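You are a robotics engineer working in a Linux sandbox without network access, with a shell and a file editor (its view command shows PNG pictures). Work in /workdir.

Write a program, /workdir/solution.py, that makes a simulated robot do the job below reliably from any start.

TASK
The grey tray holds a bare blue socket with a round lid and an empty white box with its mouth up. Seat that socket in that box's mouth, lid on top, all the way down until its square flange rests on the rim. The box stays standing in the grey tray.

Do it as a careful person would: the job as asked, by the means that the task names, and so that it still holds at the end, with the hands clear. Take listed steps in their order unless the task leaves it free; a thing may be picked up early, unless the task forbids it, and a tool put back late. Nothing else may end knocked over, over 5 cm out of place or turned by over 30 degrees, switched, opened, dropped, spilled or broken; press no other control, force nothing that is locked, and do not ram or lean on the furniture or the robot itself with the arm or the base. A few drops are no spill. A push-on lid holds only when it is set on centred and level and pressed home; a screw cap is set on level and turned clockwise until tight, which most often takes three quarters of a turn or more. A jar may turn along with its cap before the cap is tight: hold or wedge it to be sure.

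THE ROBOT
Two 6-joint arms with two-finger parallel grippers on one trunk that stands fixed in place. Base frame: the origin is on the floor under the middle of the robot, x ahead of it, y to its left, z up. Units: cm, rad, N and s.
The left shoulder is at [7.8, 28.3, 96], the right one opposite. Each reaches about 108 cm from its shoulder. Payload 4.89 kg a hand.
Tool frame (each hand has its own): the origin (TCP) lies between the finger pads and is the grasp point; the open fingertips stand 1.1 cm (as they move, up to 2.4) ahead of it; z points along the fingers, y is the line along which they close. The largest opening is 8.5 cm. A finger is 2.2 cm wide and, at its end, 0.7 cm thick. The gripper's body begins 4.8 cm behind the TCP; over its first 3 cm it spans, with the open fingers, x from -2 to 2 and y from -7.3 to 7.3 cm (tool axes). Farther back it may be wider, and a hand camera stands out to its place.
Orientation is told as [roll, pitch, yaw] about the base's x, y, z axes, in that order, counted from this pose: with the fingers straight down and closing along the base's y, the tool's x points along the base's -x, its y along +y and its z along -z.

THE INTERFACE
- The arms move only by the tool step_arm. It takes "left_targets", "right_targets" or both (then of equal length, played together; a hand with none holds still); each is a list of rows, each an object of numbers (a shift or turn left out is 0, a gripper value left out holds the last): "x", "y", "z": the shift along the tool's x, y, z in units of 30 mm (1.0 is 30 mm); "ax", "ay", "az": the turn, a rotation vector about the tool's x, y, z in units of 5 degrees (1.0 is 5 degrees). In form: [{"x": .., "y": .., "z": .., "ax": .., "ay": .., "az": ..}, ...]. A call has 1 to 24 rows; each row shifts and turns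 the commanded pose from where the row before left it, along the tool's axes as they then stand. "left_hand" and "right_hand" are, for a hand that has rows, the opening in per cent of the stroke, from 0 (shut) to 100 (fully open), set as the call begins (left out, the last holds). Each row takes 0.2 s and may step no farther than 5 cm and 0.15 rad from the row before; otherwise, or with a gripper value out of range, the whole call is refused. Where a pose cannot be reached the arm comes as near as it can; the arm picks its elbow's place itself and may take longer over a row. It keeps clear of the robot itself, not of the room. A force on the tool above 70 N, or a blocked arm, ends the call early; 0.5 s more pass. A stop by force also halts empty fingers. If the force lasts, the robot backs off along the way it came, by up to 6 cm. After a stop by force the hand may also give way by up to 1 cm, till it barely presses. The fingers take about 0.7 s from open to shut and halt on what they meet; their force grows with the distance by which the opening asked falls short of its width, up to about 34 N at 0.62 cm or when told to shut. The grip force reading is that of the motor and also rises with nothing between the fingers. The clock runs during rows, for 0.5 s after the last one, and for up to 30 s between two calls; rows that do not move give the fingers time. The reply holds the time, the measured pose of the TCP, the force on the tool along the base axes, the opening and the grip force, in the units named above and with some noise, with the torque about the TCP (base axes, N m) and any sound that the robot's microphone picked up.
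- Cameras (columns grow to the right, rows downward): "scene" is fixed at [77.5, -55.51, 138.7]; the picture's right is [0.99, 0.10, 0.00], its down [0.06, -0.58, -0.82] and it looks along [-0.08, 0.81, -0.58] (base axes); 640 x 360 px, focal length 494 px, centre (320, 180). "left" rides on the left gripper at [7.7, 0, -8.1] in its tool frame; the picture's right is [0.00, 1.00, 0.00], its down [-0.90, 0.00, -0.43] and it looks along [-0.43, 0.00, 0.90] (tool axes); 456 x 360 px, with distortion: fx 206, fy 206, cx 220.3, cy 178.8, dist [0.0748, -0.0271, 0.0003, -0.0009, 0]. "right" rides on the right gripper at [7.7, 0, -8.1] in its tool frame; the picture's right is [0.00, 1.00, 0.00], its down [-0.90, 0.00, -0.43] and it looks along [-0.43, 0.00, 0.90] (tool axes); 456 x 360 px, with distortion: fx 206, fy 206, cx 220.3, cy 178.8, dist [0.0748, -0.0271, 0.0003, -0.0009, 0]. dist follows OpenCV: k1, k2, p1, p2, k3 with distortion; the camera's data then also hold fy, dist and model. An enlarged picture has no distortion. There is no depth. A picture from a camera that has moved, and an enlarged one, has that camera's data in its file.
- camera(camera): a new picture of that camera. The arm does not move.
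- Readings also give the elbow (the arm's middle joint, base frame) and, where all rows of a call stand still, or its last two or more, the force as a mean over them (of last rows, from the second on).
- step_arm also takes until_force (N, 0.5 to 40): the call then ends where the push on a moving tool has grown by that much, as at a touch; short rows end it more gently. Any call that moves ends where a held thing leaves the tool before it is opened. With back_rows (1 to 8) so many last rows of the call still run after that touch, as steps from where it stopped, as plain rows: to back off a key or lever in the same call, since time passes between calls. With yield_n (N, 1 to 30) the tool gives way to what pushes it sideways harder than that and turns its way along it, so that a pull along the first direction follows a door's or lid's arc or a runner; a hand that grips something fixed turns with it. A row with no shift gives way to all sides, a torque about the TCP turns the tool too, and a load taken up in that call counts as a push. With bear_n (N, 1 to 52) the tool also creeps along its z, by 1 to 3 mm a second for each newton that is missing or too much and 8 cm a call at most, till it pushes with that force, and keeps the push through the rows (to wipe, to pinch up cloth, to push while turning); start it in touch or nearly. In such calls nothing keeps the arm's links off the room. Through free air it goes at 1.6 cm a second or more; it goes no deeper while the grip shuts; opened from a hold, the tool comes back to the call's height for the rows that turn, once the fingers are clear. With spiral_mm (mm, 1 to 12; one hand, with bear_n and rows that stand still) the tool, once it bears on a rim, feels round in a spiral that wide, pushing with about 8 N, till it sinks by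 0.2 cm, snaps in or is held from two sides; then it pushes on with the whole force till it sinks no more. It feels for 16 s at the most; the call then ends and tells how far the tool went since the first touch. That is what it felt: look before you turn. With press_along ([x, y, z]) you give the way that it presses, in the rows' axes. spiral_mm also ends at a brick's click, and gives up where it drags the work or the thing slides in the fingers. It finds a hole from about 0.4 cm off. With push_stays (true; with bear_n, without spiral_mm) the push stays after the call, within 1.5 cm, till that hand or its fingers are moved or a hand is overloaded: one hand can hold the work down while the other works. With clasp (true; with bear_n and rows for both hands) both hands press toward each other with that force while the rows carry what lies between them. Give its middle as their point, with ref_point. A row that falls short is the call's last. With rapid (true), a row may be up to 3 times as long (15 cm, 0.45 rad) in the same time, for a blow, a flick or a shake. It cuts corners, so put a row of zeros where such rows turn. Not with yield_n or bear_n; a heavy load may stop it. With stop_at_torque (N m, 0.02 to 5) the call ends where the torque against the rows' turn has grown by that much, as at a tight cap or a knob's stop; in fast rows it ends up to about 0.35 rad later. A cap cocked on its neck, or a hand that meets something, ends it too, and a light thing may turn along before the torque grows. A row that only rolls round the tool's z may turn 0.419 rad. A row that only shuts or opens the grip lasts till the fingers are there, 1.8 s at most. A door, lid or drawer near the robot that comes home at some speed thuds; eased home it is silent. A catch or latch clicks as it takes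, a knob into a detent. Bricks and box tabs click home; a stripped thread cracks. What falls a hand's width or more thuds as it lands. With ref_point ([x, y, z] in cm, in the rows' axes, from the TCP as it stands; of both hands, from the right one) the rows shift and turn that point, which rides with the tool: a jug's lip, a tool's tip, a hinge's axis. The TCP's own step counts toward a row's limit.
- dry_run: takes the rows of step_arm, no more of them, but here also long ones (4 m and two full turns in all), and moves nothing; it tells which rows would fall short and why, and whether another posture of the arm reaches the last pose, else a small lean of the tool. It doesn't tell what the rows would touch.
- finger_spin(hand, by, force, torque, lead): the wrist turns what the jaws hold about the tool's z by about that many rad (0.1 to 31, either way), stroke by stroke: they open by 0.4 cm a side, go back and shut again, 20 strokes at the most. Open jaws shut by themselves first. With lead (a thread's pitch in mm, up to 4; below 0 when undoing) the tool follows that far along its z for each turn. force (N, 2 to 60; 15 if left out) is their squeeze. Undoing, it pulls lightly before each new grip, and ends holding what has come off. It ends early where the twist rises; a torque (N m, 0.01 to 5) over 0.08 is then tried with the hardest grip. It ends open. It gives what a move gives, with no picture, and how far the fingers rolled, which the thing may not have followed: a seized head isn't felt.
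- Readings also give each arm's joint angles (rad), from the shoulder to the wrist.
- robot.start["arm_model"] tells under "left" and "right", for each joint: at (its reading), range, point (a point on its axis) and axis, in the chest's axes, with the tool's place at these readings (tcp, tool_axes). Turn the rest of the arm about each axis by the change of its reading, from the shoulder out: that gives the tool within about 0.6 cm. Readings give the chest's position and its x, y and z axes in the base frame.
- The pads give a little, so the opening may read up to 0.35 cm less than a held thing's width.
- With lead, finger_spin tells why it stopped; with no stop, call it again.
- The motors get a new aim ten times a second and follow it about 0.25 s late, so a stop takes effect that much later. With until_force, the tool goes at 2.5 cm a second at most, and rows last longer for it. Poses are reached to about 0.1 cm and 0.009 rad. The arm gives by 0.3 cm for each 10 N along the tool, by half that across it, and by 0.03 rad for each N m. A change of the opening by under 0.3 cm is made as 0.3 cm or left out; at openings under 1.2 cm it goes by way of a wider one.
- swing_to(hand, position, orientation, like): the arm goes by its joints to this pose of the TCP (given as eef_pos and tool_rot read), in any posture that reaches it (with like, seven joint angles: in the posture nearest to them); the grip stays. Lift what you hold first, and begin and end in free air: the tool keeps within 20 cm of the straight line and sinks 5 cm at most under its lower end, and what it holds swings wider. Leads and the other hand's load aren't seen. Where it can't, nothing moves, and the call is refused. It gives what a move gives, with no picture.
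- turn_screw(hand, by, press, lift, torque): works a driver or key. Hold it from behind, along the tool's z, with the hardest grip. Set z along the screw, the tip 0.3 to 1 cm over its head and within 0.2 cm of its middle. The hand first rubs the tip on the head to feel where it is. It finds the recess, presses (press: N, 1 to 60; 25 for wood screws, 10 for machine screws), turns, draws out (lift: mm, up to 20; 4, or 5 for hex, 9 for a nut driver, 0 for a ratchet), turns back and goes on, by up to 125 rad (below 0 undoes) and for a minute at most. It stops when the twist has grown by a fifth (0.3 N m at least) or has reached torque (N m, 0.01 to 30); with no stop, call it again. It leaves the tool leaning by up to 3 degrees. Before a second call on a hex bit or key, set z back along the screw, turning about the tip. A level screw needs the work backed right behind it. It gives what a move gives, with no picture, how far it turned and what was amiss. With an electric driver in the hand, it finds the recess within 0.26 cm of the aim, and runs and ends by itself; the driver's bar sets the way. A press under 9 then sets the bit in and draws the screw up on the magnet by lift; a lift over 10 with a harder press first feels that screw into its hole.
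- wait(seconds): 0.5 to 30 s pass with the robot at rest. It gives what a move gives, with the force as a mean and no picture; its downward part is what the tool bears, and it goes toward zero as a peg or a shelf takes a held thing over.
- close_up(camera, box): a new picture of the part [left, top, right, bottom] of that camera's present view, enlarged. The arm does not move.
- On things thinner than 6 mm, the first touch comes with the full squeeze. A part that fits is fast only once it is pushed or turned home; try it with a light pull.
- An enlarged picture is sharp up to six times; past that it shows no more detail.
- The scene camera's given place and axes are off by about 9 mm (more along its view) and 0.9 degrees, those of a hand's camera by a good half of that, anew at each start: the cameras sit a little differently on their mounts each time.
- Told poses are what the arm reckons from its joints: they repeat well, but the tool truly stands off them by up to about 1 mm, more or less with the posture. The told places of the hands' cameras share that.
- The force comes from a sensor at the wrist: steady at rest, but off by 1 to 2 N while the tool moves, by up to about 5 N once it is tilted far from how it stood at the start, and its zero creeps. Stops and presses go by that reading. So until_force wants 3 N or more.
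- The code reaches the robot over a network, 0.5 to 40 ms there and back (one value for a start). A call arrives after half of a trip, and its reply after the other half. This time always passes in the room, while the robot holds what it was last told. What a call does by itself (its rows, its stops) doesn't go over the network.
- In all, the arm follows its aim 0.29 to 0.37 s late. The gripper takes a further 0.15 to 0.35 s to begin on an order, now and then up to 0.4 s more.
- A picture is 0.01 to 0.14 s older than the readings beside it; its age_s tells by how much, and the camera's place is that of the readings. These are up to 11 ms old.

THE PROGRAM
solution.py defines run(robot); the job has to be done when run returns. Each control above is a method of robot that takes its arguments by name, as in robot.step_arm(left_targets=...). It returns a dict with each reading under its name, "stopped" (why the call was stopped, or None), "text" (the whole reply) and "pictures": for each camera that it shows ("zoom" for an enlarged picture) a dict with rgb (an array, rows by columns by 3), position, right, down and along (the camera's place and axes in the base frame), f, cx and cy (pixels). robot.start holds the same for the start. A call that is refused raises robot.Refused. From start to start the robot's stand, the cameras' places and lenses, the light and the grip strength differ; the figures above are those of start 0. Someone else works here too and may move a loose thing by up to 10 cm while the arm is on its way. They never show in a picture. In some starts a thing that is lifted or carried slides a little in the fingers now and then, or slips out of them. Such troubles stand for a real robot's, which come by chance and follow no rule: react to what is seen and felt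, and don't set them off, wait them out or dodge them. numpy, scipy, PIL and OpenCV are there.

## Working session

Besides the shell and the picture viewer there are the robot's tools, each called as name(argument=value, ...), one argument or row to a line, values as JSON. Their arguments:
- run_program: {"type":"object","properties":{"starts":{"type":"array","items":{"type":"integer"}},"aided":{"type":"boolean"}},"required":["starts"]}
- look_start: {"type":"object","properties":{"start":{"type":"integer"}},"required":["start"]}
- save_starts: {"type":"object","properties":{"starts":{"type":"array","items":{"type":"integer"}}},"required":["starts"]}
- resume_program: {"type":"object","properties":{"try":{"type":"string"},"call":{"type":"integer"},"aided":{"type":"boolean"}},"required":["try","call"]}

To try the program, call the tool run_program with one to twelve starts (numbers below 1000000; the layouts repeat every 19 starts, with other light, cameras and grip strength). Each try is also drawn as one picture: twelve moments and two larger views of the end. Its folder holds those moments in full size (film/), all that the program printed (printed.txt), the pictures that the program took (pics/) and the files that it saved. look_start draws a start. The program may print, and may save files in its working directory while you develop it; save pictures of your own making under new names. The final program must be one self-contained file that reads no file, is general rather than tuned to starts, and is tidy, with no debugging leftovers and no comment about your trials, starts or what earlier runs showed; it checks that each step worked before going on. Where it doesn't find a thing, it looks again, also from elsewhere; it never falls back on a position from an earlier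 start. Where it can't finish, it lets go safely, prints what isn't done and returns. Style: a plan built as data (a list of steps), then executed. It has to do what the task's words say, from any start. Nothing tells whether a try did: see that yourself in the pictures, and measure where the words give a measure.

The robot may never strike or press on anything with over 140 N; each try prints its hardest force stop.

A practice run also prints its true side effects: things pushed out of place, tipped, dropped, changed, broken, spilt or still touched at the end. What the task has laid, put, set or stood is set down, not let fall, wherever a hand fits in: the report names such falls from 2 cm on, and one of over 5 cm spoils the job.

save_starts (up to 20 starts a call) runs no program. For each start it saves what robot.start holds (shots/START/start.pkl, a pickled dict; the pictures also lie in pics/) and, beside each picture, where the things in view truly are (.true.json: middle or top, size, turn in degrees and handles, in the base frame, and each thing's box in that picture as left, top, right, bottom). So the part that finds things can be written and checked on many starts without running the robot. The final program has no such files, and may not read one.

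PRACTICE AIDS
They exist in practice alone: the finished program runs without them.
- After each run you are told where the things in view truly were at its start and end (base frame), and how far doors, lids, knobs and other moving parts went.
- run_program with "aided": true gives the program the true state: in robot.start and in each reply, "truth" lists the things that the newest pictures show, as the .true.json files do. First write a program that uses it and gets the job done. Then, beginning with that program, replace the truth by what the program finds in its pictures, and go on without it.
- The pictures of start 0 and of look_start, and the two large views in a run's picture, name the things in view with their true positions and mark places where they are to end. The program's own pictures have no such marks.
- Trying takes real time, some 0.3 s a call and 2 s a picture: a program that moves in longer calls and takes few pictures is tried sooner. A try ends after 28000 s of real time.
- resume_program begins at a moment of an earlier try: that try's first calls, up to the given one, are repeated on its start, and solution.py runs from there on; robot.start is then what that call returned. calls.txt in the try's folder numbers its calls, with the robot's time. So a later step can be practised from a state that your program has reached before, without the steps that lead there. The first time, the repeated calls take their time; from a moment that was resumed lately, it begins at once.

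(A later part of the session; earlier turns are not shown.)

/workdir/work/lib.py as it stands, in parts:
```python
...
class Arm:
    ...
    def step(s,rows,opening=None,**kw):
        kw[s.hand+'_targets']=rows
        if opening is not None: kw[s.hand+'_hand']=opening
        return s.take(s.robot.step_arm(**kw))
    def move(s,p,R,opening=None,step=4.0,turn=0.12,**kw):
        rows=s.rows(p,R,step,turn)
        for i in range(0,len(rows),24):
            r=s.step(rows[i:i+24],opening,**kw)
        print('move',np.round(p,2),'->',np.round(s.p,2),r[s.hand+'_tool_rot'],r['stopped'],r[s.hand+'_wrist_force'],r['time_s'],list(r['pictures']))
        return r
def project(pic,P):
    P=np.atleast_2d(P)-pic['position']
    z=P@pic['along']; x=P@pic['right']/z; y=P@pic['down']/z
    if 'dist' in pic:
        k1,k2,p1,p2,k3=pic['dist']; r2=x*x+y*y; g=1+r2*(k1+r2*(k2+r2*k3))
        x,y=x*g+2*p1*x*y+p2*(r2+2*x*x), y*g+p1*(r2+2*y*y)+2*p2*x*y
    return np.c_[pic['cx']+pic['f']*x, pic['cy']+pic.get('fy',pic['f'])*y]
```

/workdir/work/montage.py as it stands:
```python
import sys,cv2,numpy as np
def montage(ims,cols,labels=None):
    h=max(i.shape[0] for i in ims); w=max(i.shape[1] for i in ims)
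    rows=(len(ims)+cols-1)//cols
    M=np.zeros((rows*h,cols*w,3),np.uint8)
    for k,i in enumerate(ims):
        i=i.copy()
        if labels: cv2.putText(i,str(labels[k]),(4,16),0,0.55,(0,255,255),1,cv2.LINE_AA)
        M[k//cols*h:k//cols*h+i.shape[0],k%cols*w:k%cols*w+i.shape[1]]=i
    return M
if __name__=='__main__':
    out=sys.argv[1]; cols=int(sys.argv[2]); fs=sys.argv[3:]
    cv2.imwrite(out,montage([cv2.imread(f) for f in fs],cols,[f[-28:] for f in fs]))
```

```bash
cd /workdir; ls runs/002_start0 runs/002_start0/pics; cat runs/002_start0/calls.txt; grep -v "^\[{" runs/002_start0/printed.txt | cut -c1-300 | head -80; python3 work/montage.py work/m1.png 4 runs/002_start0/pics/*zoom*.png
```

```text
runs/002_start0:
calls.txt
film
film.png
log.pkl
pics
printed.txt
solution.py

runs/002_start0/pics:
000_left.json
000_left.png
000_right.json
000_right.png
000_scene.json
000_scene.png
001_zoom.json
001_zoom.png
002_zoom.json
002_zoom.png
004_right.json
004_right.png
005_zoom.json
005_zoom.png
007_right.json
007_right.png
008_zoom.json
008_zoom.png
010_right.json
010_right.png
011_zoom.json
011_zoom.png
014_right.json
014_right.png
015_zoom.json
015_zoom.png
017_right.json
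017_right.png
018_zoom.json
018_zoom.png
020_right.json
020_right.png
021_zoom.json
021_zoom.png
024_right.json
024_right.png
025_zoom.json
025_zoom.png
1 0.1 s close_up
2 0.1 s close_up
3 2.7 s step_arm
4 2.7 s camera
5 2.8 s close_up
6 3.7 s step_arm
7 3.7 s camera
8 3.7 s close_up
9 4.6 s step_arm
10 4.7 s camera
11 4.7 s close_up
12 6.6 s step_arm
13 6.7 s camera
14 6.7 s close_up
15 8.1 s step_arm
16 8.2 s camera
17 8.2 s close_up
18 11.3 s step_arm
19 11.3 s camera
20 11.4 s close_up
21 12.5 s step_arm
22 12.5 s camera
23 12.5 s close_up
{'position': array([ 77.5 , -55.51, 138.7 ]), 'right': array([0.9948, 0.1022, 0.    ]), 'down': array([ 0.0591, -0.5752, -0.8159]), 'along': array([-0.0834,  0.8116, -0.5782]), 'f': 2918.6, 'cx': -479.7, 'cy': -495.7, 'age_s': 0.101, 'rgb': (360, 640, 3)}
{'position': array([ 77.5 , -55.51, 138.7 ]), 'right': array([0.9948, 0.1022, 0.    ]), 'down': array([ 0.0591, -0.5752, -0.8159]), 'along': array([-0.0834,  0.8116, -0.5782]), 'f': 3237.0, 'cx': -511.3, 'cy': -222.5, 'age_s': 0.064, 'rgb': (360, 640, 3)}
move [87.85  4.4  99.09] -> [ 82.24   1.24 100.37] [0.002, -0.004, 0.0] None [-0.7, -0.2, 0.1] 2.7 []
taken
{'position': array([ 74.52,   1.2 , 108.55]), 'right': array([5.0e-04, 1.0e+00, 3.3e-03]), 'down': array([ 0.9018, -0.002 ,  0.4322]), 'along': array([ 0.4322,  0.0027, -0.9018]), 'f': 1354.9, 'cx': 105.7, 'cy': 5.2, 'age_s': 0.048, 'rgb': (360, 456, 3)}
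move [92.2  -1.6  90.06] -> [82.96  0.92 99.44] [0.003, -0.005, 0.0] None [-0.8, 0.1, 0.0] 3.7 []
taken
{'position': array([ 75.2 ,   0.88, 107.59]), 'right': array([7.0e-04, 1.0e+00, 4.8e-03]), 'down': array([ 0.9007, -0.0027,  0.4343]), 'along': array([ 0.4343,  0.004 , -0.9007]), 'f': 1331.5, 'cx': 335.5, 'cy': 11.3, 'age_s': 0.05, 'rgb': (360, 456, 3)}
move [92.1  10.4  90.06] -> [83.08  1.08 99.15] [0.005, -0.009, 0.0] None [-0.1, 0.2, 0.4] 4.6 []
taken
{'position': array([ 75.32,   1.02, 107.27]), 'right': array([4.0e-04, 1.0e+00, 6.5e-03]), 'down': array([ 0.8996, -0.0032,  0.4369]), 'along': array([ 0.4369,  0.0057, -0.8995]), 'f': 1354.9, 'cx': -154.2, 'cy': 11.5, 'age_s': 0.029, 'rgb': (360, 456, 3)}
move [86.63 10.4  87.81] -> [86.55 10.38 87.87] [0.002, -0.602, 0.0] None [0.1, -0.4, -0.2] 6.6 []
taken
{'position': array([75.6 , 10.33, 90.28]), 'right': array([-0.0011,  1.    ,  0.0032]), 'down': array([ 0.5018, -0.0023,  0.865 ]), 'along': array([ 0.865 ,  0.0025, -0.5018]), 'f': 808.2, 'cx': 229.0, 'cy': 182.9, 'age_s': 0.03, 'rgb': (360, 456, 3)}
move [86.73 -1.6  87.81] -> [86.82 -1.56 87.8 ] [0.003, -0.602, 0.0] None [0.2, 0.2, -0.3] 8.1 []
taken
{'position': array([75.86, -1.62, 90.2 ]), 'right': array([-0.0013,  1.    ,  0.0036]), 'down': array([ 0.5018, -0.0024,  0.865 ]), 'along': array([ 0.865 ,  0.0029, -0.5018]), 'f': 799.8, 'cx': 230.9, 'cy': 184.7, 'age_s': 0.048, 'rgb': (360, 456, 3)}
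move [93.1  -2.5  90.06] -> [91.61 -2.4  89.6 ] [-0.089, -0.113, 1.248] None [-0.4, -0.3, 0.3] 11.3 []
taken
{'position': array([ 88.22, -10.31,  96.84]), 'right': array([-0.9418,  0.325 , -0.0859]), 'down': array([0.2333, 0.8159, 0.529 ]), 'along': array([ 0.242 ,  0.4782, -0.8443]), 'f': 783.5, 'cx': 243.8, 'cy': 207.3, 'age_s': 0.047, 'rgb': (360, 456, 3)}
move [93.   11.3  90.06] -> [91.52 -1.86 89.56] [-0.084, -0.119, 1.131] None [0.0, -0.2, 0.2] 12.5 []
taken
{'position': array([87.22, -9.39, 96.71]), 'right': array([-0.8971,  0.4341, -0.082 ]), 'down': array([0.3285, 0.7795, 0.5334]), 'along': array([ 0.2955,  0.4516, -0.8419]), 'f': 1080.1, 'cx': 22.1, 'cy': -187.7, 'age_s': 0.049, 'rgb': (360, 456, 3)}
```

View /workdir/work/m1.png

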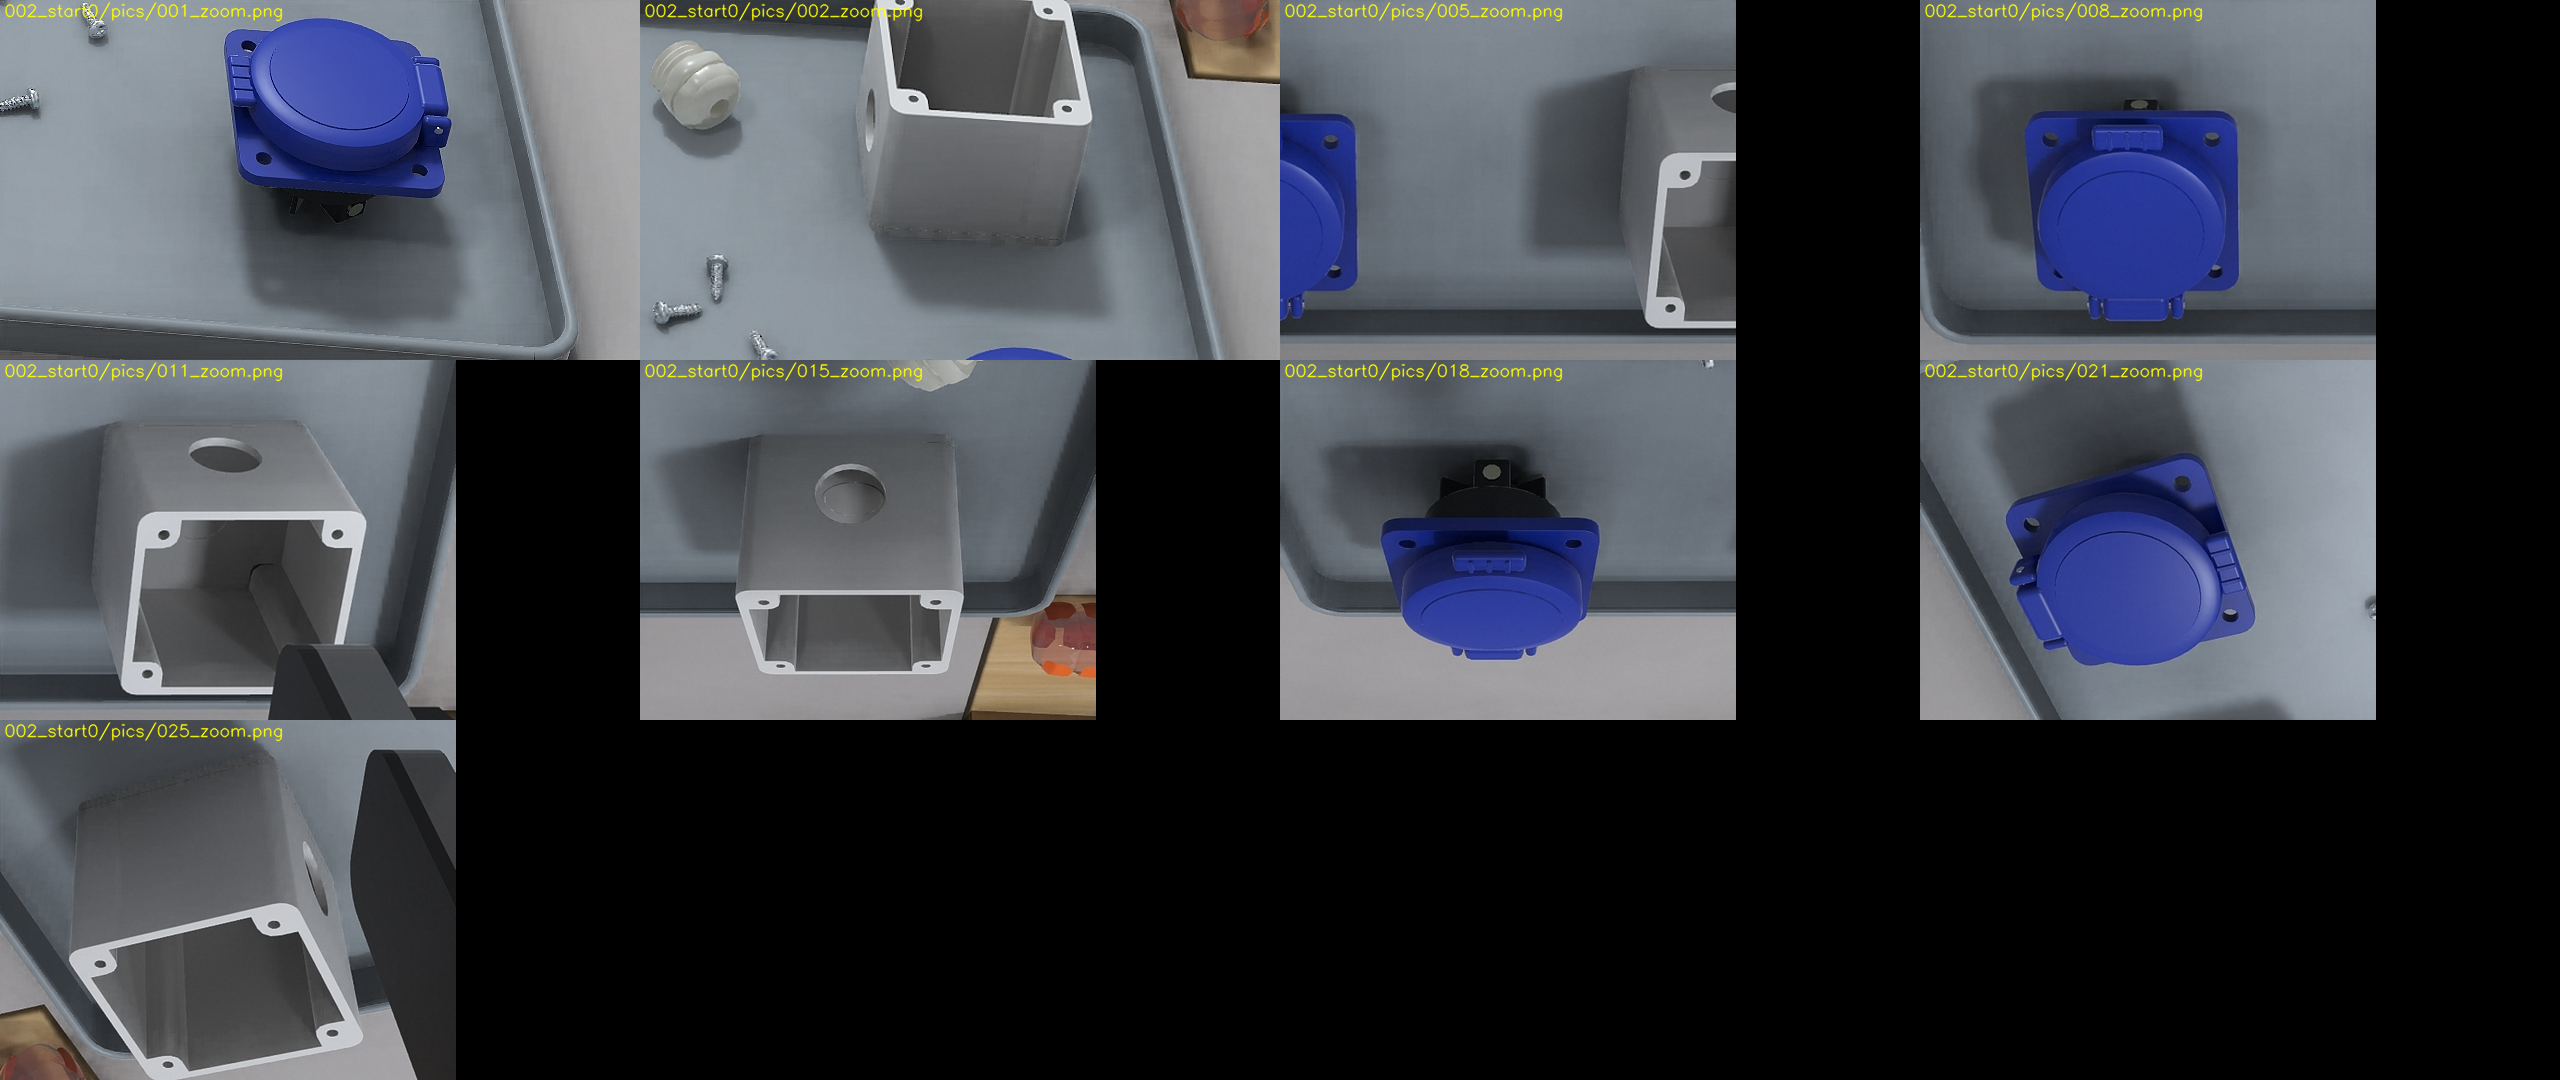

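```bash
cd /workdir; cat > work/kin.py <<'E'
import numpy as np, pickle
from scipy.spatial.transform import Rotation as Rot
from scipy.optimize import least_squares
R0=np.diag([-1.,1.,-1.])
def rot_of(rpy): return Rot.from_euler('xyz',rpy).as_matrix()@R0
class Kin:
    def __init__(s,start,hand):
        m=start['arm_model'][hand]
        C=np.array(start['chest axes']).T; c=np.array(start['chest position'])
        s.idx=[0,1,3,4,5,6]
        s.q0=np.array(m['at'])[s.idx]; s.rng=np.array(m['range'])[s.idx]
        s.pt=(np.array(m['point'])@C.T+c)[s.idx]; s.ax=(np.array(m['axis'])@C.T)[s.idx]
        s.ax/=np.linalg.norm(s.ax,axis=1)[:,None]
        s.tcp=C@m['tcp']+c; s.R=C@np.array(m['tool_axes']).T
    def fk(s,q,full=False):
        R=np.eye(3); t=np.zeros(3); P=[];A=[]
        Rs=Rot.from_rotvec(s.ax*(q-s.q0)[:,None]).as_matrix()
        for i in range(6):
            P.append(R@s.pt[i]+t); A.append(R@s.ax[i])
            t=t+R@(s.pt[i]-Rs[i]@s.pt[i]); R=R@Rs[i]
        p=R@s.tcp+t
        if full: return p,R@s.R,np.array(P),np.array(A)
        return p,R@s.R
    def ik(s,p,R,q):
        q=q.copy()
        for it in range(60):
            pp,RR,P,A=s.fk(q,True)
            e=np.r_[p-pp,30*Rot.from_matrix(R@RR.T).as_rotvec()]
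            if np.linalg.norm(e)<1e-3: break
            J=np.r_[np.cross(A,pp-P).T,30*A.T]
            dq=J.T@np.linalg.solve(J@J.T+1.0*np.eye(6),e)
            dq*=min(1,0.4/np.abs(dq).max())
            q=q+dq; q[2]=max(q[2],s.rng[2,0])
        return q,np.linalg.norm(e)
def tool(heading,tilt,flip=True):
    R=Rot.from_euler('z',heading).as_matrix()@Rot.from_euler('y',-tilt).as_matrix()@R0
    return R@np.diag([-1,-1,1.]) if flip else R
if __name__=='__main__':
    np.set_printoptions(precision=2,suppress=True,linewidth=200)
    st=pickle.load(open('shots/0/start.pkl','rb'))
    for hand in ('right','left'):
        k=Kin(st,hand)
        for P in [(93.1,-1.6),(93,10.4),(98.1,-11.6),(98,0.4),(98.1,-6.6),(98,5.4)]:
          for z in (81.3,86.5):
            out=[]
            for tilt in range(20,91,10):
                q0=k.q0.copy(); q0[5]+= -np.pi if hand=='right' else np.pi
                q,e=k.ik(np.array([*P,z]),tool(0,np.radians(tilt)),q0)
                out.append('%d:%s'%(tilt,'el %.2f j7 %.2f'%(q[2],q[5]) if e<0.05 else '   short %4.1f   '%e))
            print(hand,P,z,' | '.join(out))
E
python3 work/kin.py; for i in $(seq 0 18); do python3 -c "
import pickle
d=pickle.load(open('shots/$i/start.pkl','rb'))
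print($i,d['left_eef_pos'],d['left_tool_rot'],d['right_eef_pos'],d['right_tool_rot'],d['chest position'],d['pictures']['scene']['position'],d['pictures']['scene']['f'],d['pictures']['right']['f'],d['pictures']['right']['dist'],d['pictures']['right']['rgb'].shape)"; done
```

```text
right (93.1, -1.6) 81.3 20:el 0.58 j7 -2.84 | 30:el 0.79 j7 -2.85 | 40:el 0.92 j7 -2.87 | 50:el 0.98 j7 -2.90 | 60:el 0.99 j7 -2.95 | 70:el 0.94 j7 -3.00 | 80:el 0.83 j7 -3.07 | 90:el 0.64 j7 -3.14
right (93.1, -1.6) 86.5 20:el 0.54 j7 -2.84 | 30:el 0.78 j7 -2.85 | 40:el 0.92 j7 -2.87 | 50:el 1.00 j7 -2.90 | 60:el 1.02 j7 -2.95 | 70:el 0.99 j7 -3.00 | 80:el 0.90 j7 -3.07 | 90:el 0.75 j7 -3.14
right (93, 10.4) 81.3 20:   short  3.8    | 30:el 0.12 j7 -2.73 | 40:el 0.46 j7 -2.76 | 50:el 0.56 j7 -2.81 | 60:el 0.56 j7 -2.87 | 70:el 0.46 j7 -2.95 | 80:el 0.12 j7 -3.04 | 90:   short 12.7   
right (93, 10.4) 86.5 20:   short  4.5    | 30:   short  2.7    | 40:el 0.45 j7 -2.76 | 50:el 0.58 j7 -2.81 | 60:el 0.61 j7 -2.87 | 70:el 0.55 j7 -2.95 | 80:el 0.36 j7 -3.04 | 90:   short  2.4   
right (98.1, -11.6) 81.3 20:el 0.53 j7 -2.96 | 30:el 0.76 j7 -2.96 | 40:el 0.90 j7 -2.98 | 50:el 0.97 j7 -3.00 | 60:el 0.99 j7 -3.03 | 70:el 0.94 j7 -3.06 | 80:el 0.84 j7 -3.10 | 90:el 0.66 j7 -3.14
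right (98.1, -11.6) 86.5 20:el 0.48 j7 -2.96 | 30:el 0.75 j7 -2.96 | 40:el 0.90 j7 -2.98 | 50:el 0.99 j7 -3.00 | 60:el 1.02 j7 -3.03 | 70:el 0.99 j7 -3.06 | 80:el 0.91 j7 -3.10 | 90:el 0.77 j7 -3.14
right (98, 0.4) 81.3 20:   short  8.4    | 30:el 0.32 j7 -2.85 | 40:el 0.56 j7 -2.87 | 50:el 0.66 j7 -2.90 | 60:el 0.67 j7 -2.95 | 70:el 0.60 j7 -3.00 | 80:el 0.42 j7 -3.07 | 90:   short  1.9   
right (98, 0.4) 86.5 20:   short  3.7    | 30:el 0.27 j7 -2.85 | 40:el 0.56 j7 -2.87 | 50:el 0.68 j7 -2.90 | 60:el 0.71 j7 -2.95 | 70:el 0.67 j7 -3.00 | 80:el 0.54 j7 -3.07 | 90:el 0.22 j7 -3.14
right (98.1, -6.6) 81.3 20:el 0.31 j7 -2.90 | 30:el 0.63 j7 -2.91 | 40:el 0.78 j7 -2.93 | 50:el 0.86 j7 -2.96 | 60:el 0.88 j7 -2.99 | 70:el 0.83 j7 -3.04 | 80:el 0.71 j7 -3.09 | 90:el 0.48 j7 -3.14
right (98.1, -6.6) 86.5 20:el 0.23 j7 -2.90 | 30:el 0.61 j7 -2.91 | 40:el 0.78 j7 -2.93 | 50:el 0.88 j7 -2.96 | 60:el 0.91 j7 -2.99 | 70:el 0.88 j7 -3.04 | 80:el 0.79 j7 -3.09 | 90:el 0.61 j7 -3.14
right (98, 5.4) 81.3 20:   short 10.3    | 30:   short  2.8    | 40:el 0.25 j7 -2.82 | 50:el 0.42 j7 -2.86 | 60:el 0.44 j7 -2.92 | 70:el 0.32 j7 -2.98 | 80:   short  1.0    | 90:   short 33.5   
right (98, 5.4) 86.5 20:   short 21.1    | 30:   short  2.9    | 40:el 0.25 j7 -2.82 | 50:el 0.45 j7 -2.86 | 60:el 0.50 j7 -2.92 | 70:el 0.43 j7 -2.98 | 80:el 0.16 j7 -3.06 | 90:   short  7.8   
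left (93.1, -1.6) 81.3 20:el 0.44 j7 3.48 | 30:el 0.69 j7 3.47 | 40:el 0.83 j7 3.44 | 50:el 0.89 j7 3.41 | 60:el 0.90 j7 3.36 | 70:el 0.85 j7 3.29 | 80:el 0.72 j7 3.22 | 90:el 0.49 j7 3.14
left (93.1, -1.6) 86.5 20:el 0.38 j7 3.48 | 30:el 0.67 j7 3.47 | 40:el 0.83 j7 3.44 | 50:el 0.91 j7 3.41 | 60:el 0.93 j7 3.36 | 70:el 0.90 j7 3.29 | 80:el 0.80 j7 3.22 | 90:el 0.62 j7 3.14
left (93, 10.4) 81.3 20:el 0.85 j7 3.35 | 30:el 1.01 j7 3.34 | 40:el 1.12 j7 3.33 | 50:el 1.18 j7 3.31 | 60:el 1.19 j7 3.27 | 70:el 1.15 j7 3.24 | 80:el 1.06 j7 3.19 | 90:el 0.92 j7 3.14
left (93, 10.4) 86.5 20:el 0.82 j7 3.35 | 30:el 1.00 j7 3.34 | 40:el 1.12 j7 3.33 | 50:el 1.19 j7 3.31 | 60:el 1.22 j7 3.27 | 70:el 1.19 j7 3.24 | 80:el 1.12 j7 3.19 | 90:el 1.00 j7 3.14
left (98.1, -11.6) 81.3 20:   short 42.7    | 30:   short 37.6    | 40:   short  4.7    | 50:   short  3.9    | 60:   short 29.0    | 70:   short  8.7    | 80:   short 11.3    | 90:   short  8.0   
left (98.1, -11.6) 86.5 20:   short 46.3    | 30:   short  6.7    | 40:   short  4.4    | 50:   short  2.9    | 60:   short 20.6    | 70:   short 28.0    | 80:   short  7.2    | 90:   short 10.4   
left (98, 0.4) 81.3 20:   short  2.5    | 30:el 0.37 j7 3.43 | 40:el 0.59 j7 3.41 | 50:el 0.69 j7 3.38 | 60:el 0.70 j7 3.33 | 70:el 0.64 j7 3.28 | 80:el 0.47 j7 3.21 | 90:   short  7.0   
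left (98, 0.4) 86.5 20:   short 10.0    | 30:el 0.34 j7 3.43 | 40:el 0.59 j7 3.41 | 50:el 0.71 j7 3.38 | 60:el 0.74 j7 3.33 | 70:el 0.70 j7 3.28 | 80:el 0.58 j7 3.21 | 90:el 0.30 j7 3.14
left (98.1, -6.6) 81.3 20:   short 31.0    | 30:   short 28.9    | 40:   short  1.4    | 50:el 0.33 j7 3.43 | 60:el 0.35 j7 3.37 | 70:el 0.18 j7 3.31 | 80:   short  1.5    | 90:   short  5.3   
left (98.1, -6.6) 86.5 20:   short 13.8    | 30:   short 23.9    | 40:   short  1.8    | 50:el 0.37 j7 3.43 | 60:el 0.42 j7 3.37 | 70:el 0.34 j7 3.31 | 80:   short  7.1    | 90:   short 31.6   
left (98, 5.4) 81.3 20:el 0.25 j7 3.39 | 30:el 0.60 j7 3.38 | 40:el 0.76 j7 3.36 | 50:el 0.84 j7 3.34 | 60:el 0.85 j7 3.30 | 70:el 0.80 j7 3.25 | 80:el 0.68 j7 3.20 | 90:el 0.44 j7 3.14
left (98, 5.4) 86.5 20:el 0.13 j7 3.39 | 30:el 0.57 j7 3.38 | 40:el 0.76 j7 3.36 | 50:el 0.85 j7 3.34 | 60:el 0.89 j7 3.30 | 70:el 0.86 j7 3.25 | 80:el 0.76 j7 3.20 | 90:el 0.58 j7 3.14
0 [63.23, 35.89, 111.23] [0.0, 0.0, 0.0] [54.03, -14.9, 107.47] [0.002, -0.002, 0.0] [0.0, -0.01, 96.01] [ 77.5  -55.51 138.7 ] 494.5 206.0 [ 0.0748 -0.0271  0.0003 -0.0009  0.    ] (360, 456, 3)
1 [52.24, 20.43, 105.71] [0.002, 0.0, 0.002] [65.94, -28.69, 104.43] [0.0, 0.0, -0.002] [-0.0, 0.01, 96.01] [122.5   -7.71 161.25] 437.7 206.0 [ 0.0748 -0.0271  0.0003 -0.0009  0.    ] (360, 456, 3)
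2 [52.69, 19.2, 111.07] [0.0, 0.0, 0.0] [66.31, -28.8, 109.0] [0.0, 0.0, 0.0] [0.0, 0.01, 96.01] [122.99 -17.06 161.49] 401.1 206.0 [ 0.0748 -0.0271  0.0003 -0.0009  0.    ] (360, 456, 3)
3 [57.19, 26.92, 110.27] [0.0, 0.0, 0.0] [61.84, -28.65, 109.02] [0.0, 0.0, 0.001] [-0.01, 0.02, 96.0] [105.65  47.06 153.93] 441.0 206.0 [ 0.0748 -0.0271  0.0003 -0.0009  0.    ] (360, 456, 3)
4 [56.05, 24.06, 102.94] [0.0, -0.002, 0.0] [54.5, -33.37, 102.4] [0.0, 0.0, 0.0] [-0.01, -0.0, 96.0] [ 95.42  55.79 147.55] 494.5 206.0 [ 0.0748 -0.0271  0.0003 -0.0009  0.    ] (360, 456, 3)
5 [61.6, 31.38, 111.13] [0.0, 0.0, 0.0] [55.72, -21.19, 105.79] [0.0, 0.0, 0.0] [0.0, 0.0, 96.02] [ 81.37  62.15 151.95] 494.5 206.0 [ 0.0748 -0.0271  0.0003 -0.0009  0.    ] (360, 456, 3)
6 [51.66, 21.8, 102.8] [0.0, 0.0, 0.0] [53.58, -29.78, 107.2] [0.0, 0.0, 0.0] [0.02, 0.0, 95.98] [132.1   -7.19 153.57] 453.2 206.0 [ 0.0748 -0.0271  0.0003 -0.0009  0.    ] (360, 456, 3)
7 [64.95, 34.32, 107.48] [0.0, 0.0, 0.0] [52.51, -19.6, 110.36] [0.001, 0.0, 0.0] [0.0, -0.0, 96.0] [119.35 -50.53 136.75] 455.0 206.0 [ 0.0748 -0.0271  0.0003 -0.0009  0.    ] (360, 456, 3)
8 [60.66, 20.47, 103.8] [0.002, 0.002, 0.0] [63.7, -34.49, 111.26] [0.0, 0.0, 0.0] [-0.01, 0.01, 95.99] [128.57   9.32 157.61] 432.6 206.0 [ 0.0748 -0.0271  0.0003 -0.0009  0.    ] (360, 456, 3)
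9 [52.85, 18.77, 101.91] [0.0, 0.0, 0.0] [65.3, -21.32, 102.69] [0.0, 0.0, 0.0] [0.0, 0.0, 95.99] [128.54  -1.27 151.44] 462.8 206.0 [ 0.0748 -0.0271  0.0003 -0.0009  0.    ] (360, 456, 3)
10 [57.2, 23.32, 103.91] [0.0, 0.0, 0.0] [60.5, -31.05, 103.51] [0.0, 0.0, 0.0] [0.0, -0.0, 96.01] [101.15 -68.39 137.06] 494.5 206.0 [ 0.0748 -0.0271  0.0003 -0.0009  0.    ] (360, 456, 3)
11 [52.01, 20.88, 104.56] [-0.002, -0.002, -0.001] [70.97, -34.71, 103.16] [-0.004, -0.001, 0.0] [0.01, -0.02, 96.01] [ 81.05  50.67 154.21] 494.5 206.0 [ 0.0748 -0.0271  0.0003 -0.0009  0.    ] (360, 456, 3)
12 [52.16, 20.55, 106.91] [0.0, 0.0, 0.0] [62.49, -23.17, 111.43] [0.0, 0.0, 0.0] [-0.01, 0.01, 95.99] [ 96.11 -52.71 151.87] 494.5 206.0 [ 0.0748 -0.0271  0.0003 -0.0009  0.    ] (360, 456, 3)
13 [52.68, 18.92, 111.61] [0.002, -0.002, -0.004] [69.52, -32.78, 104.87] [0.0, 0.0, 0.0] [0.0, -0.01, 96.01] [126.24 -57.35 138.37] 493.4 206.0 [ 0.0748 -0.0271  0.0003 -0.0009  0.    ] (360, 456, 3)
14 [60.44, 21.27, 108.95] [0.0, 0.0, -0.002] [62.21, -27.98, 111.24] [0.002, -0.002, 0.0] [-0.01, -0.0, 96.0] [ 86.4   44.01 158.19] 462.8 206.0 [ 0.0748 -0.0271  0.0003 -0.0009  0.    ] (360, 456, 3)
15 [62.98, 21.4, 110.93] [0.0, 0.0, 0.0] [52.83, -18.78, 102.46] [0.0, 0.0, -0.002] [0.0, -0.0, 95.99] [125.8   -5.17 152.99] 426.1 206.0 [ 0.0748 -0.0271  0.0003 -0.0009  0.    ] (360, 456, 3)
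16 [58.26, 27.73, 111.05] [0.0, 0.0, -0.002] [52.3, -20.16, 110.86] [0.0, 0.0, -0.002] [0.01, 0.01, 96.01] [105.42 -44.5  154.37] 397.8 206.0 [ 0.0748 -0.0271  0.0003 -0.0009  0.    ] (360, 456, 3)
17 [51.86, 21.34, 110.33] [0.0, 0.002, 0.0] [54.5, -30.16, 102.93] [0.0, 0.0, 0.0] [0.0, 0.0, 96.0] [ 78.27 -60.43 156.17] 494.5 206.0 [ 0.0748 -0.0271  0.0003 -0.0009  0.    ] (360, 456, 3)
18 [62.51, 24.89, 107.17] [0.0, 0.0, 0.0] [63.45, -27.05, 110.55] [0.0, 0.002, 0.002] [0.0, -0.01, 95.99] [108.43 -37.66 160.64] 434.3 206.0 [ 0.0748 -0.0271  0.0003 -0.0009  0.    ] (360, 456, 3)
```

View /workdir/runs/002_start0/film.png

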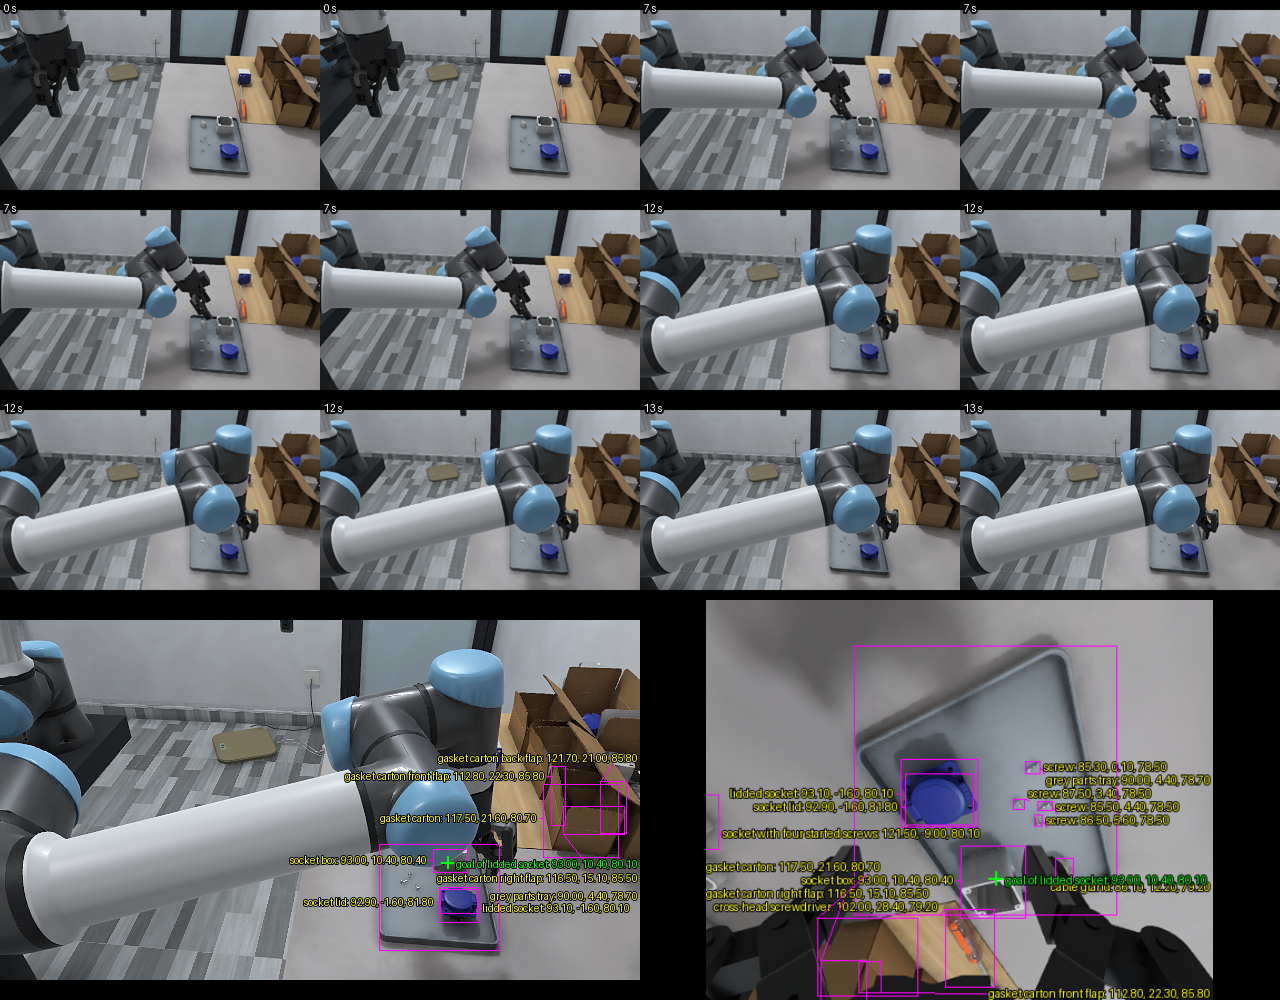

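```bash
cd /workdir; cat >> work/lib.py <<'E'
def tool(heading,tilt,flip=True):
    R=Rot.from_euler('z',heading).as_matrix()@Rot.from_euler('y',-tilt).as_matrix()@R0
    return R@np.diag([-1,-1,1.]) if flip else R
def spin(a,ang):
    n=int(np.ceil(abs(ang)/0.4))
    return a.step([{'az':float(np.degrees(ang/n)/5)}]*n)
E
cat work/lib.py > solution.py; cat >> solution.py <<'E'
def run(robot):
    S=np.array([93.1,-1.6,80.8]); B=np.array([93.0,10.4,82.0])
    a=Arm(robot,'right'); b=Arm(robot,'left')
    log=[]
    def zoom(cam,pic,P,half):
        c=project(pic,P)[0]; d=(P-pic['position'])@pic['along']; h=pic['f']*half/d
        r=robot.close_up(camera=cam,box=[int(c[0]-h*1.25),int(c[1]-h),int(c[0]+h*1.25),int(c[1]+h)])
        log.append(r)
    def view(a,P,R,dist,half=3.6,off=0):
        along=R@Rot.from_euler('y',off).as_matrix()@np.array([-0.43,0,0.903])
        p=P-along*dist-R@np.array([7.7,0,-8.1])
        r=a.move(p,R); log.append(r)
        print(r[a.hand+'_joint angles'])
        r=robot.camera(camera=a.hand); log.append(r)
        zoom(a.hand,r['pictures'][a.hand],P,half)
    D=np.radians
    a.move([70,-10,100],tool(0,D(40),False))
    view(a,S,tool(0,D(50),False),24)
    a.move([70,-10,100],tool(0,D(40),False))
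    view(a,S+[0,0,0],tool(D(45),D(52),False),24)
    a.move([70,-10,100],tool(0,D(40),False))
    r=spin(a,-2.6); print(r['right_joint angles'])
    a.move([75,-10,100],tool(0,D(50)))
    view(a,S,tool(0,D(50)),16)
    view(a,S,tool(0,D(50)),16,off=-0.25)
    view(a,S,tool(D(30),D(50)),16)
    view(a,S,tool(D(60),D(70)),18)
    view(a,S,tool(D(85),D(88)),18,off=0.35)
    view(a,S,tool(D(30),D(70)),18)
    view(a,B,tool(D(30),D(70)),16)
    view(a,B,tool(D(0),D(50)),16)
    view(a,B,tool(D(0),D(50)),16,off=-0.25)
    view(a,B,tool(D(40),D(50)),16)
    pickle.dump(log,open('log.pkl','wb'))
E
```

```text
(no output)
```

run_program(
  starts=[0],
)

```text
start 0: the program ran to its end; ended at 26 s after 41 calls; force stops 0; side effects: none; picture: runs/003_start0/film.png
truly, at the start (base frame, cm): lidded socket middle [93.1, -1.6, 80.1], turned -90.0 degrees; socket box mouth top [93.0, 10.4, 80.1], turned -90.0 degrees
truly, at the end (base frame, cm): lidded socket middle [87.5, -3.7, 80.1], turned -98.0 degrees; socket box mouth top [93.0, 10.4, 80.1], turned -90.0 degrees; socket box middle [93.0, 10.4, 80.4], turned -90.0 degrees; cable gland middle [86.1, 12.2, 79.2], turned 125.0 degrees; screw middle [86.5, 5.6, 78.5], turned 158.0 degrees; grey parts tray middle [90.0, 4.4, 78.7], turned -90.0 degrees; screw middle [87.5, 3.4, 78.5], turned -2.0 degrees; socket lid middle [87.3, -3.7, 81.8], turned to -0.0 degrees (shut 0.0, open 115.0); cross-head screwdriver middle [102.0, 28.4, 79.2], turned -96.0 degrees; gasket carton front flap middle [112.8, 22.3, 85.8], turned to 8.0 degrees (shut -90.0, open 8.0); gasket carton right flap middle [116.5, 15.1, 85.5], turned to 0.0 degrees (shut -90.0, open 0.0); gasket carton middle [117.5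, 21.6, 80.7], turned -98.0 degrees; screw middle [119.6, -7.1, 82.6], turned -90.0 degrees; gasket carton left flap middle [118.3, 27.6, 85.4], turned to -15.0 degrees (shut -90.0, open 0.0); gasket carton back flap middle [121.7, 21.0, 85.8], turned to -1.6 degrees (shut -90.0, open 0.0); socket box carton front flap middle [119.9, 25.7, 90.8], turned to 58.5 degrees (shut -90.0, open 58.0)
truly, parts that move: socket lid turns from 0 (shut) to 115 (open) degrees: -0 at the start, -0 to -0 on the way, -0 at the end; gasket carton right flap turns from -90 (shut) to 0 (open) degrees: 0 at the start, 0 to 0 on the way, 0 at the end; gasket carton front flap turns from -90 (shut) to 8 (open) degrees: 8 at the start, 8 to 8 on the way, 8 at the end; socket lid turns from 0 (shut) to 115 (open) degrees: -0 at the start, -0 to -0 on the way, -0 at the end; socket lid turns from 0 (shut) to 115 (open) degrees: -0 at the start, -0 to -0 on the way, -0 at the end; socket lid turns from 0 (shut) to 115 (open) degrees: -0 at the start, -0 to -0 on the way, -0 at the end; socket lid turns from 0 (shut) to 115 (open) degrees: -0 at the start, -0 to -0 on the way, -0 at the end; gasket carton back flap turns from -90 (shut) to 0 (open) degrees: -1.6 at the start, -1.6 to -1.6 on the way, -1.6 at the end
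move [ 70 -10 100] -> [ 69.95  -9.99 100.02] [-0.002, -0.697, -0.002] None [-0.5, -0.3, 0.1] 2.3 []
move [81.02 -1.6  87.52] -> [81.01 -1.58 87.54] [-0.001, -0.869, 0.002] None [0.2, -0.6, 0.0] 4.0 []
[0.428, 0.887, 0.0, 1.443, 3.152, 1.894, 0.284]
move [ 70 -10 100] -> [ 70.02 -10.04  99.81] [0.002, -0.702, 0.0] None [0.4, 0.4, -0.5] 5.7 []
move [ 84.4  -10.3   87.09] -> [ 84.36 -10.26  87.21] [-0.002, -0.909, 0.784] None [0.0, -0.6, -0.3] 7.8 []
[0.075, 0.857, 0.0, 1.536, 3.166, 1.033, -0.485]
move [ 70 -10 100] -> [ 69.97 -10.07  99.97] [0.0, -0.702, 0.005] None [0.2, -0.3, -0.4] 10.0 []
[0.349, 0.405, 0.0, 1.785, 2.859, 1.791, -2.33]
move [ 75 -10 100] -> [ 75.03 -10.02 100.02] [-0.003, 0.869, 3.142] None [-0.1, -0.5, -0.4] 13.8 []
move [87.71 -1.6  84.25] -> [87.67 -1.61 84.26] [0.0, 0.871, 3.14] None [0.1, -1.0, -0.1] 15.8 []
[0.389, 1.044, 0.0, 1.215, 3.091, 1.866, -2.882]
move [91.52 -1.6  85.44] -> [91.58 -1.59 85.42] [0.002, 0.871, 3.14] None [-0.4, -0.2, -0.2] 16.9 []
[0.372, 1.098, 0.0, 1.061, 2.995, 1.855, -2.896]
move [88.43 -4.29 84.25] -> [90.32 -2.52 84.99] [-0.009, 0.878, -2.947] None [0.6, -0.1, 0.0] 18.3 []
[0.316, 1.049, 0.0, 1.196, 3.119, 1.656, -3.063]
move [89.28 -8.22 83.63] -> [90.2  -2.56 84.99] [-0.023, 0.878, -2.959] None [0.9, -0.4, -0.5] 19.3 []
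[0.314, 1.045, 0.0, 1.203, 3.122, 1.649, -3.058]
move [ 92.23 -11.59  75.14] -> [90.2  -2.76 84.6 ] [-0.082, 0.903, -2.976] None [0.4, -0.5, 0.1] 20.3 []
[0.297, 1.052, 0.0, 1.222, 3.18, 1.592, -3.061]
move [86.48 -5.42 83.63] -> [89.67 -2.85 84.46] [-0.122, 0.939, -2.99] None [0.7, -0.7, 0.5] 21.3 []
[0.29, 1.054, 0.0, 1.257, 3.255, 1.56, -3.061]
move [87.59  7.28 83.4 ] -> [89.11 -0.15 84.21] [-0.157, 1.009, -2.981] None [0.8, -0.8, 0.1] 22.4 []
[0.316, 1.094, 0.0, 1.237, 3.348, 1.545, -3.06]
move [87.61 10.4  85.45] -> [87.64 10.41 85.44] [0.0, 0.868, -3.14] None [0.3, -0.7, -0.1] 23.8 []
[0.529, 1.178, 0.0, 0.878, 2.852, 1.963, -2.782]
move [91.42 10.4  86.64] -> [91.33 10.41 86.63] [0.0, 0.874, -3.142] None [0.1, -0.6, -0.4] 24.8 []
[0.508, 1.255, 0.0, 0.689, 2.752, 1.953, -2.8]
move [88.87  6.94 85.45] -> [90.15  8.94 86.16] [-0.016, 0.873, -2.839] None [0.4, -0.4, -0.4] 26.4 []
[0.428, 1.147, 0.0, 0.941, 2.958, 1.653, -3.06]
```

```bash
cd /workdir; python3 work/montage.py work/m1.png 4 runs/003_start0/pics/*zoom*.png;  python3 work/montage.py work/m2.png 4 $(ls runs/003_start0/pics/*right*.png | tail -n +2)
```

```text
(no output)
```

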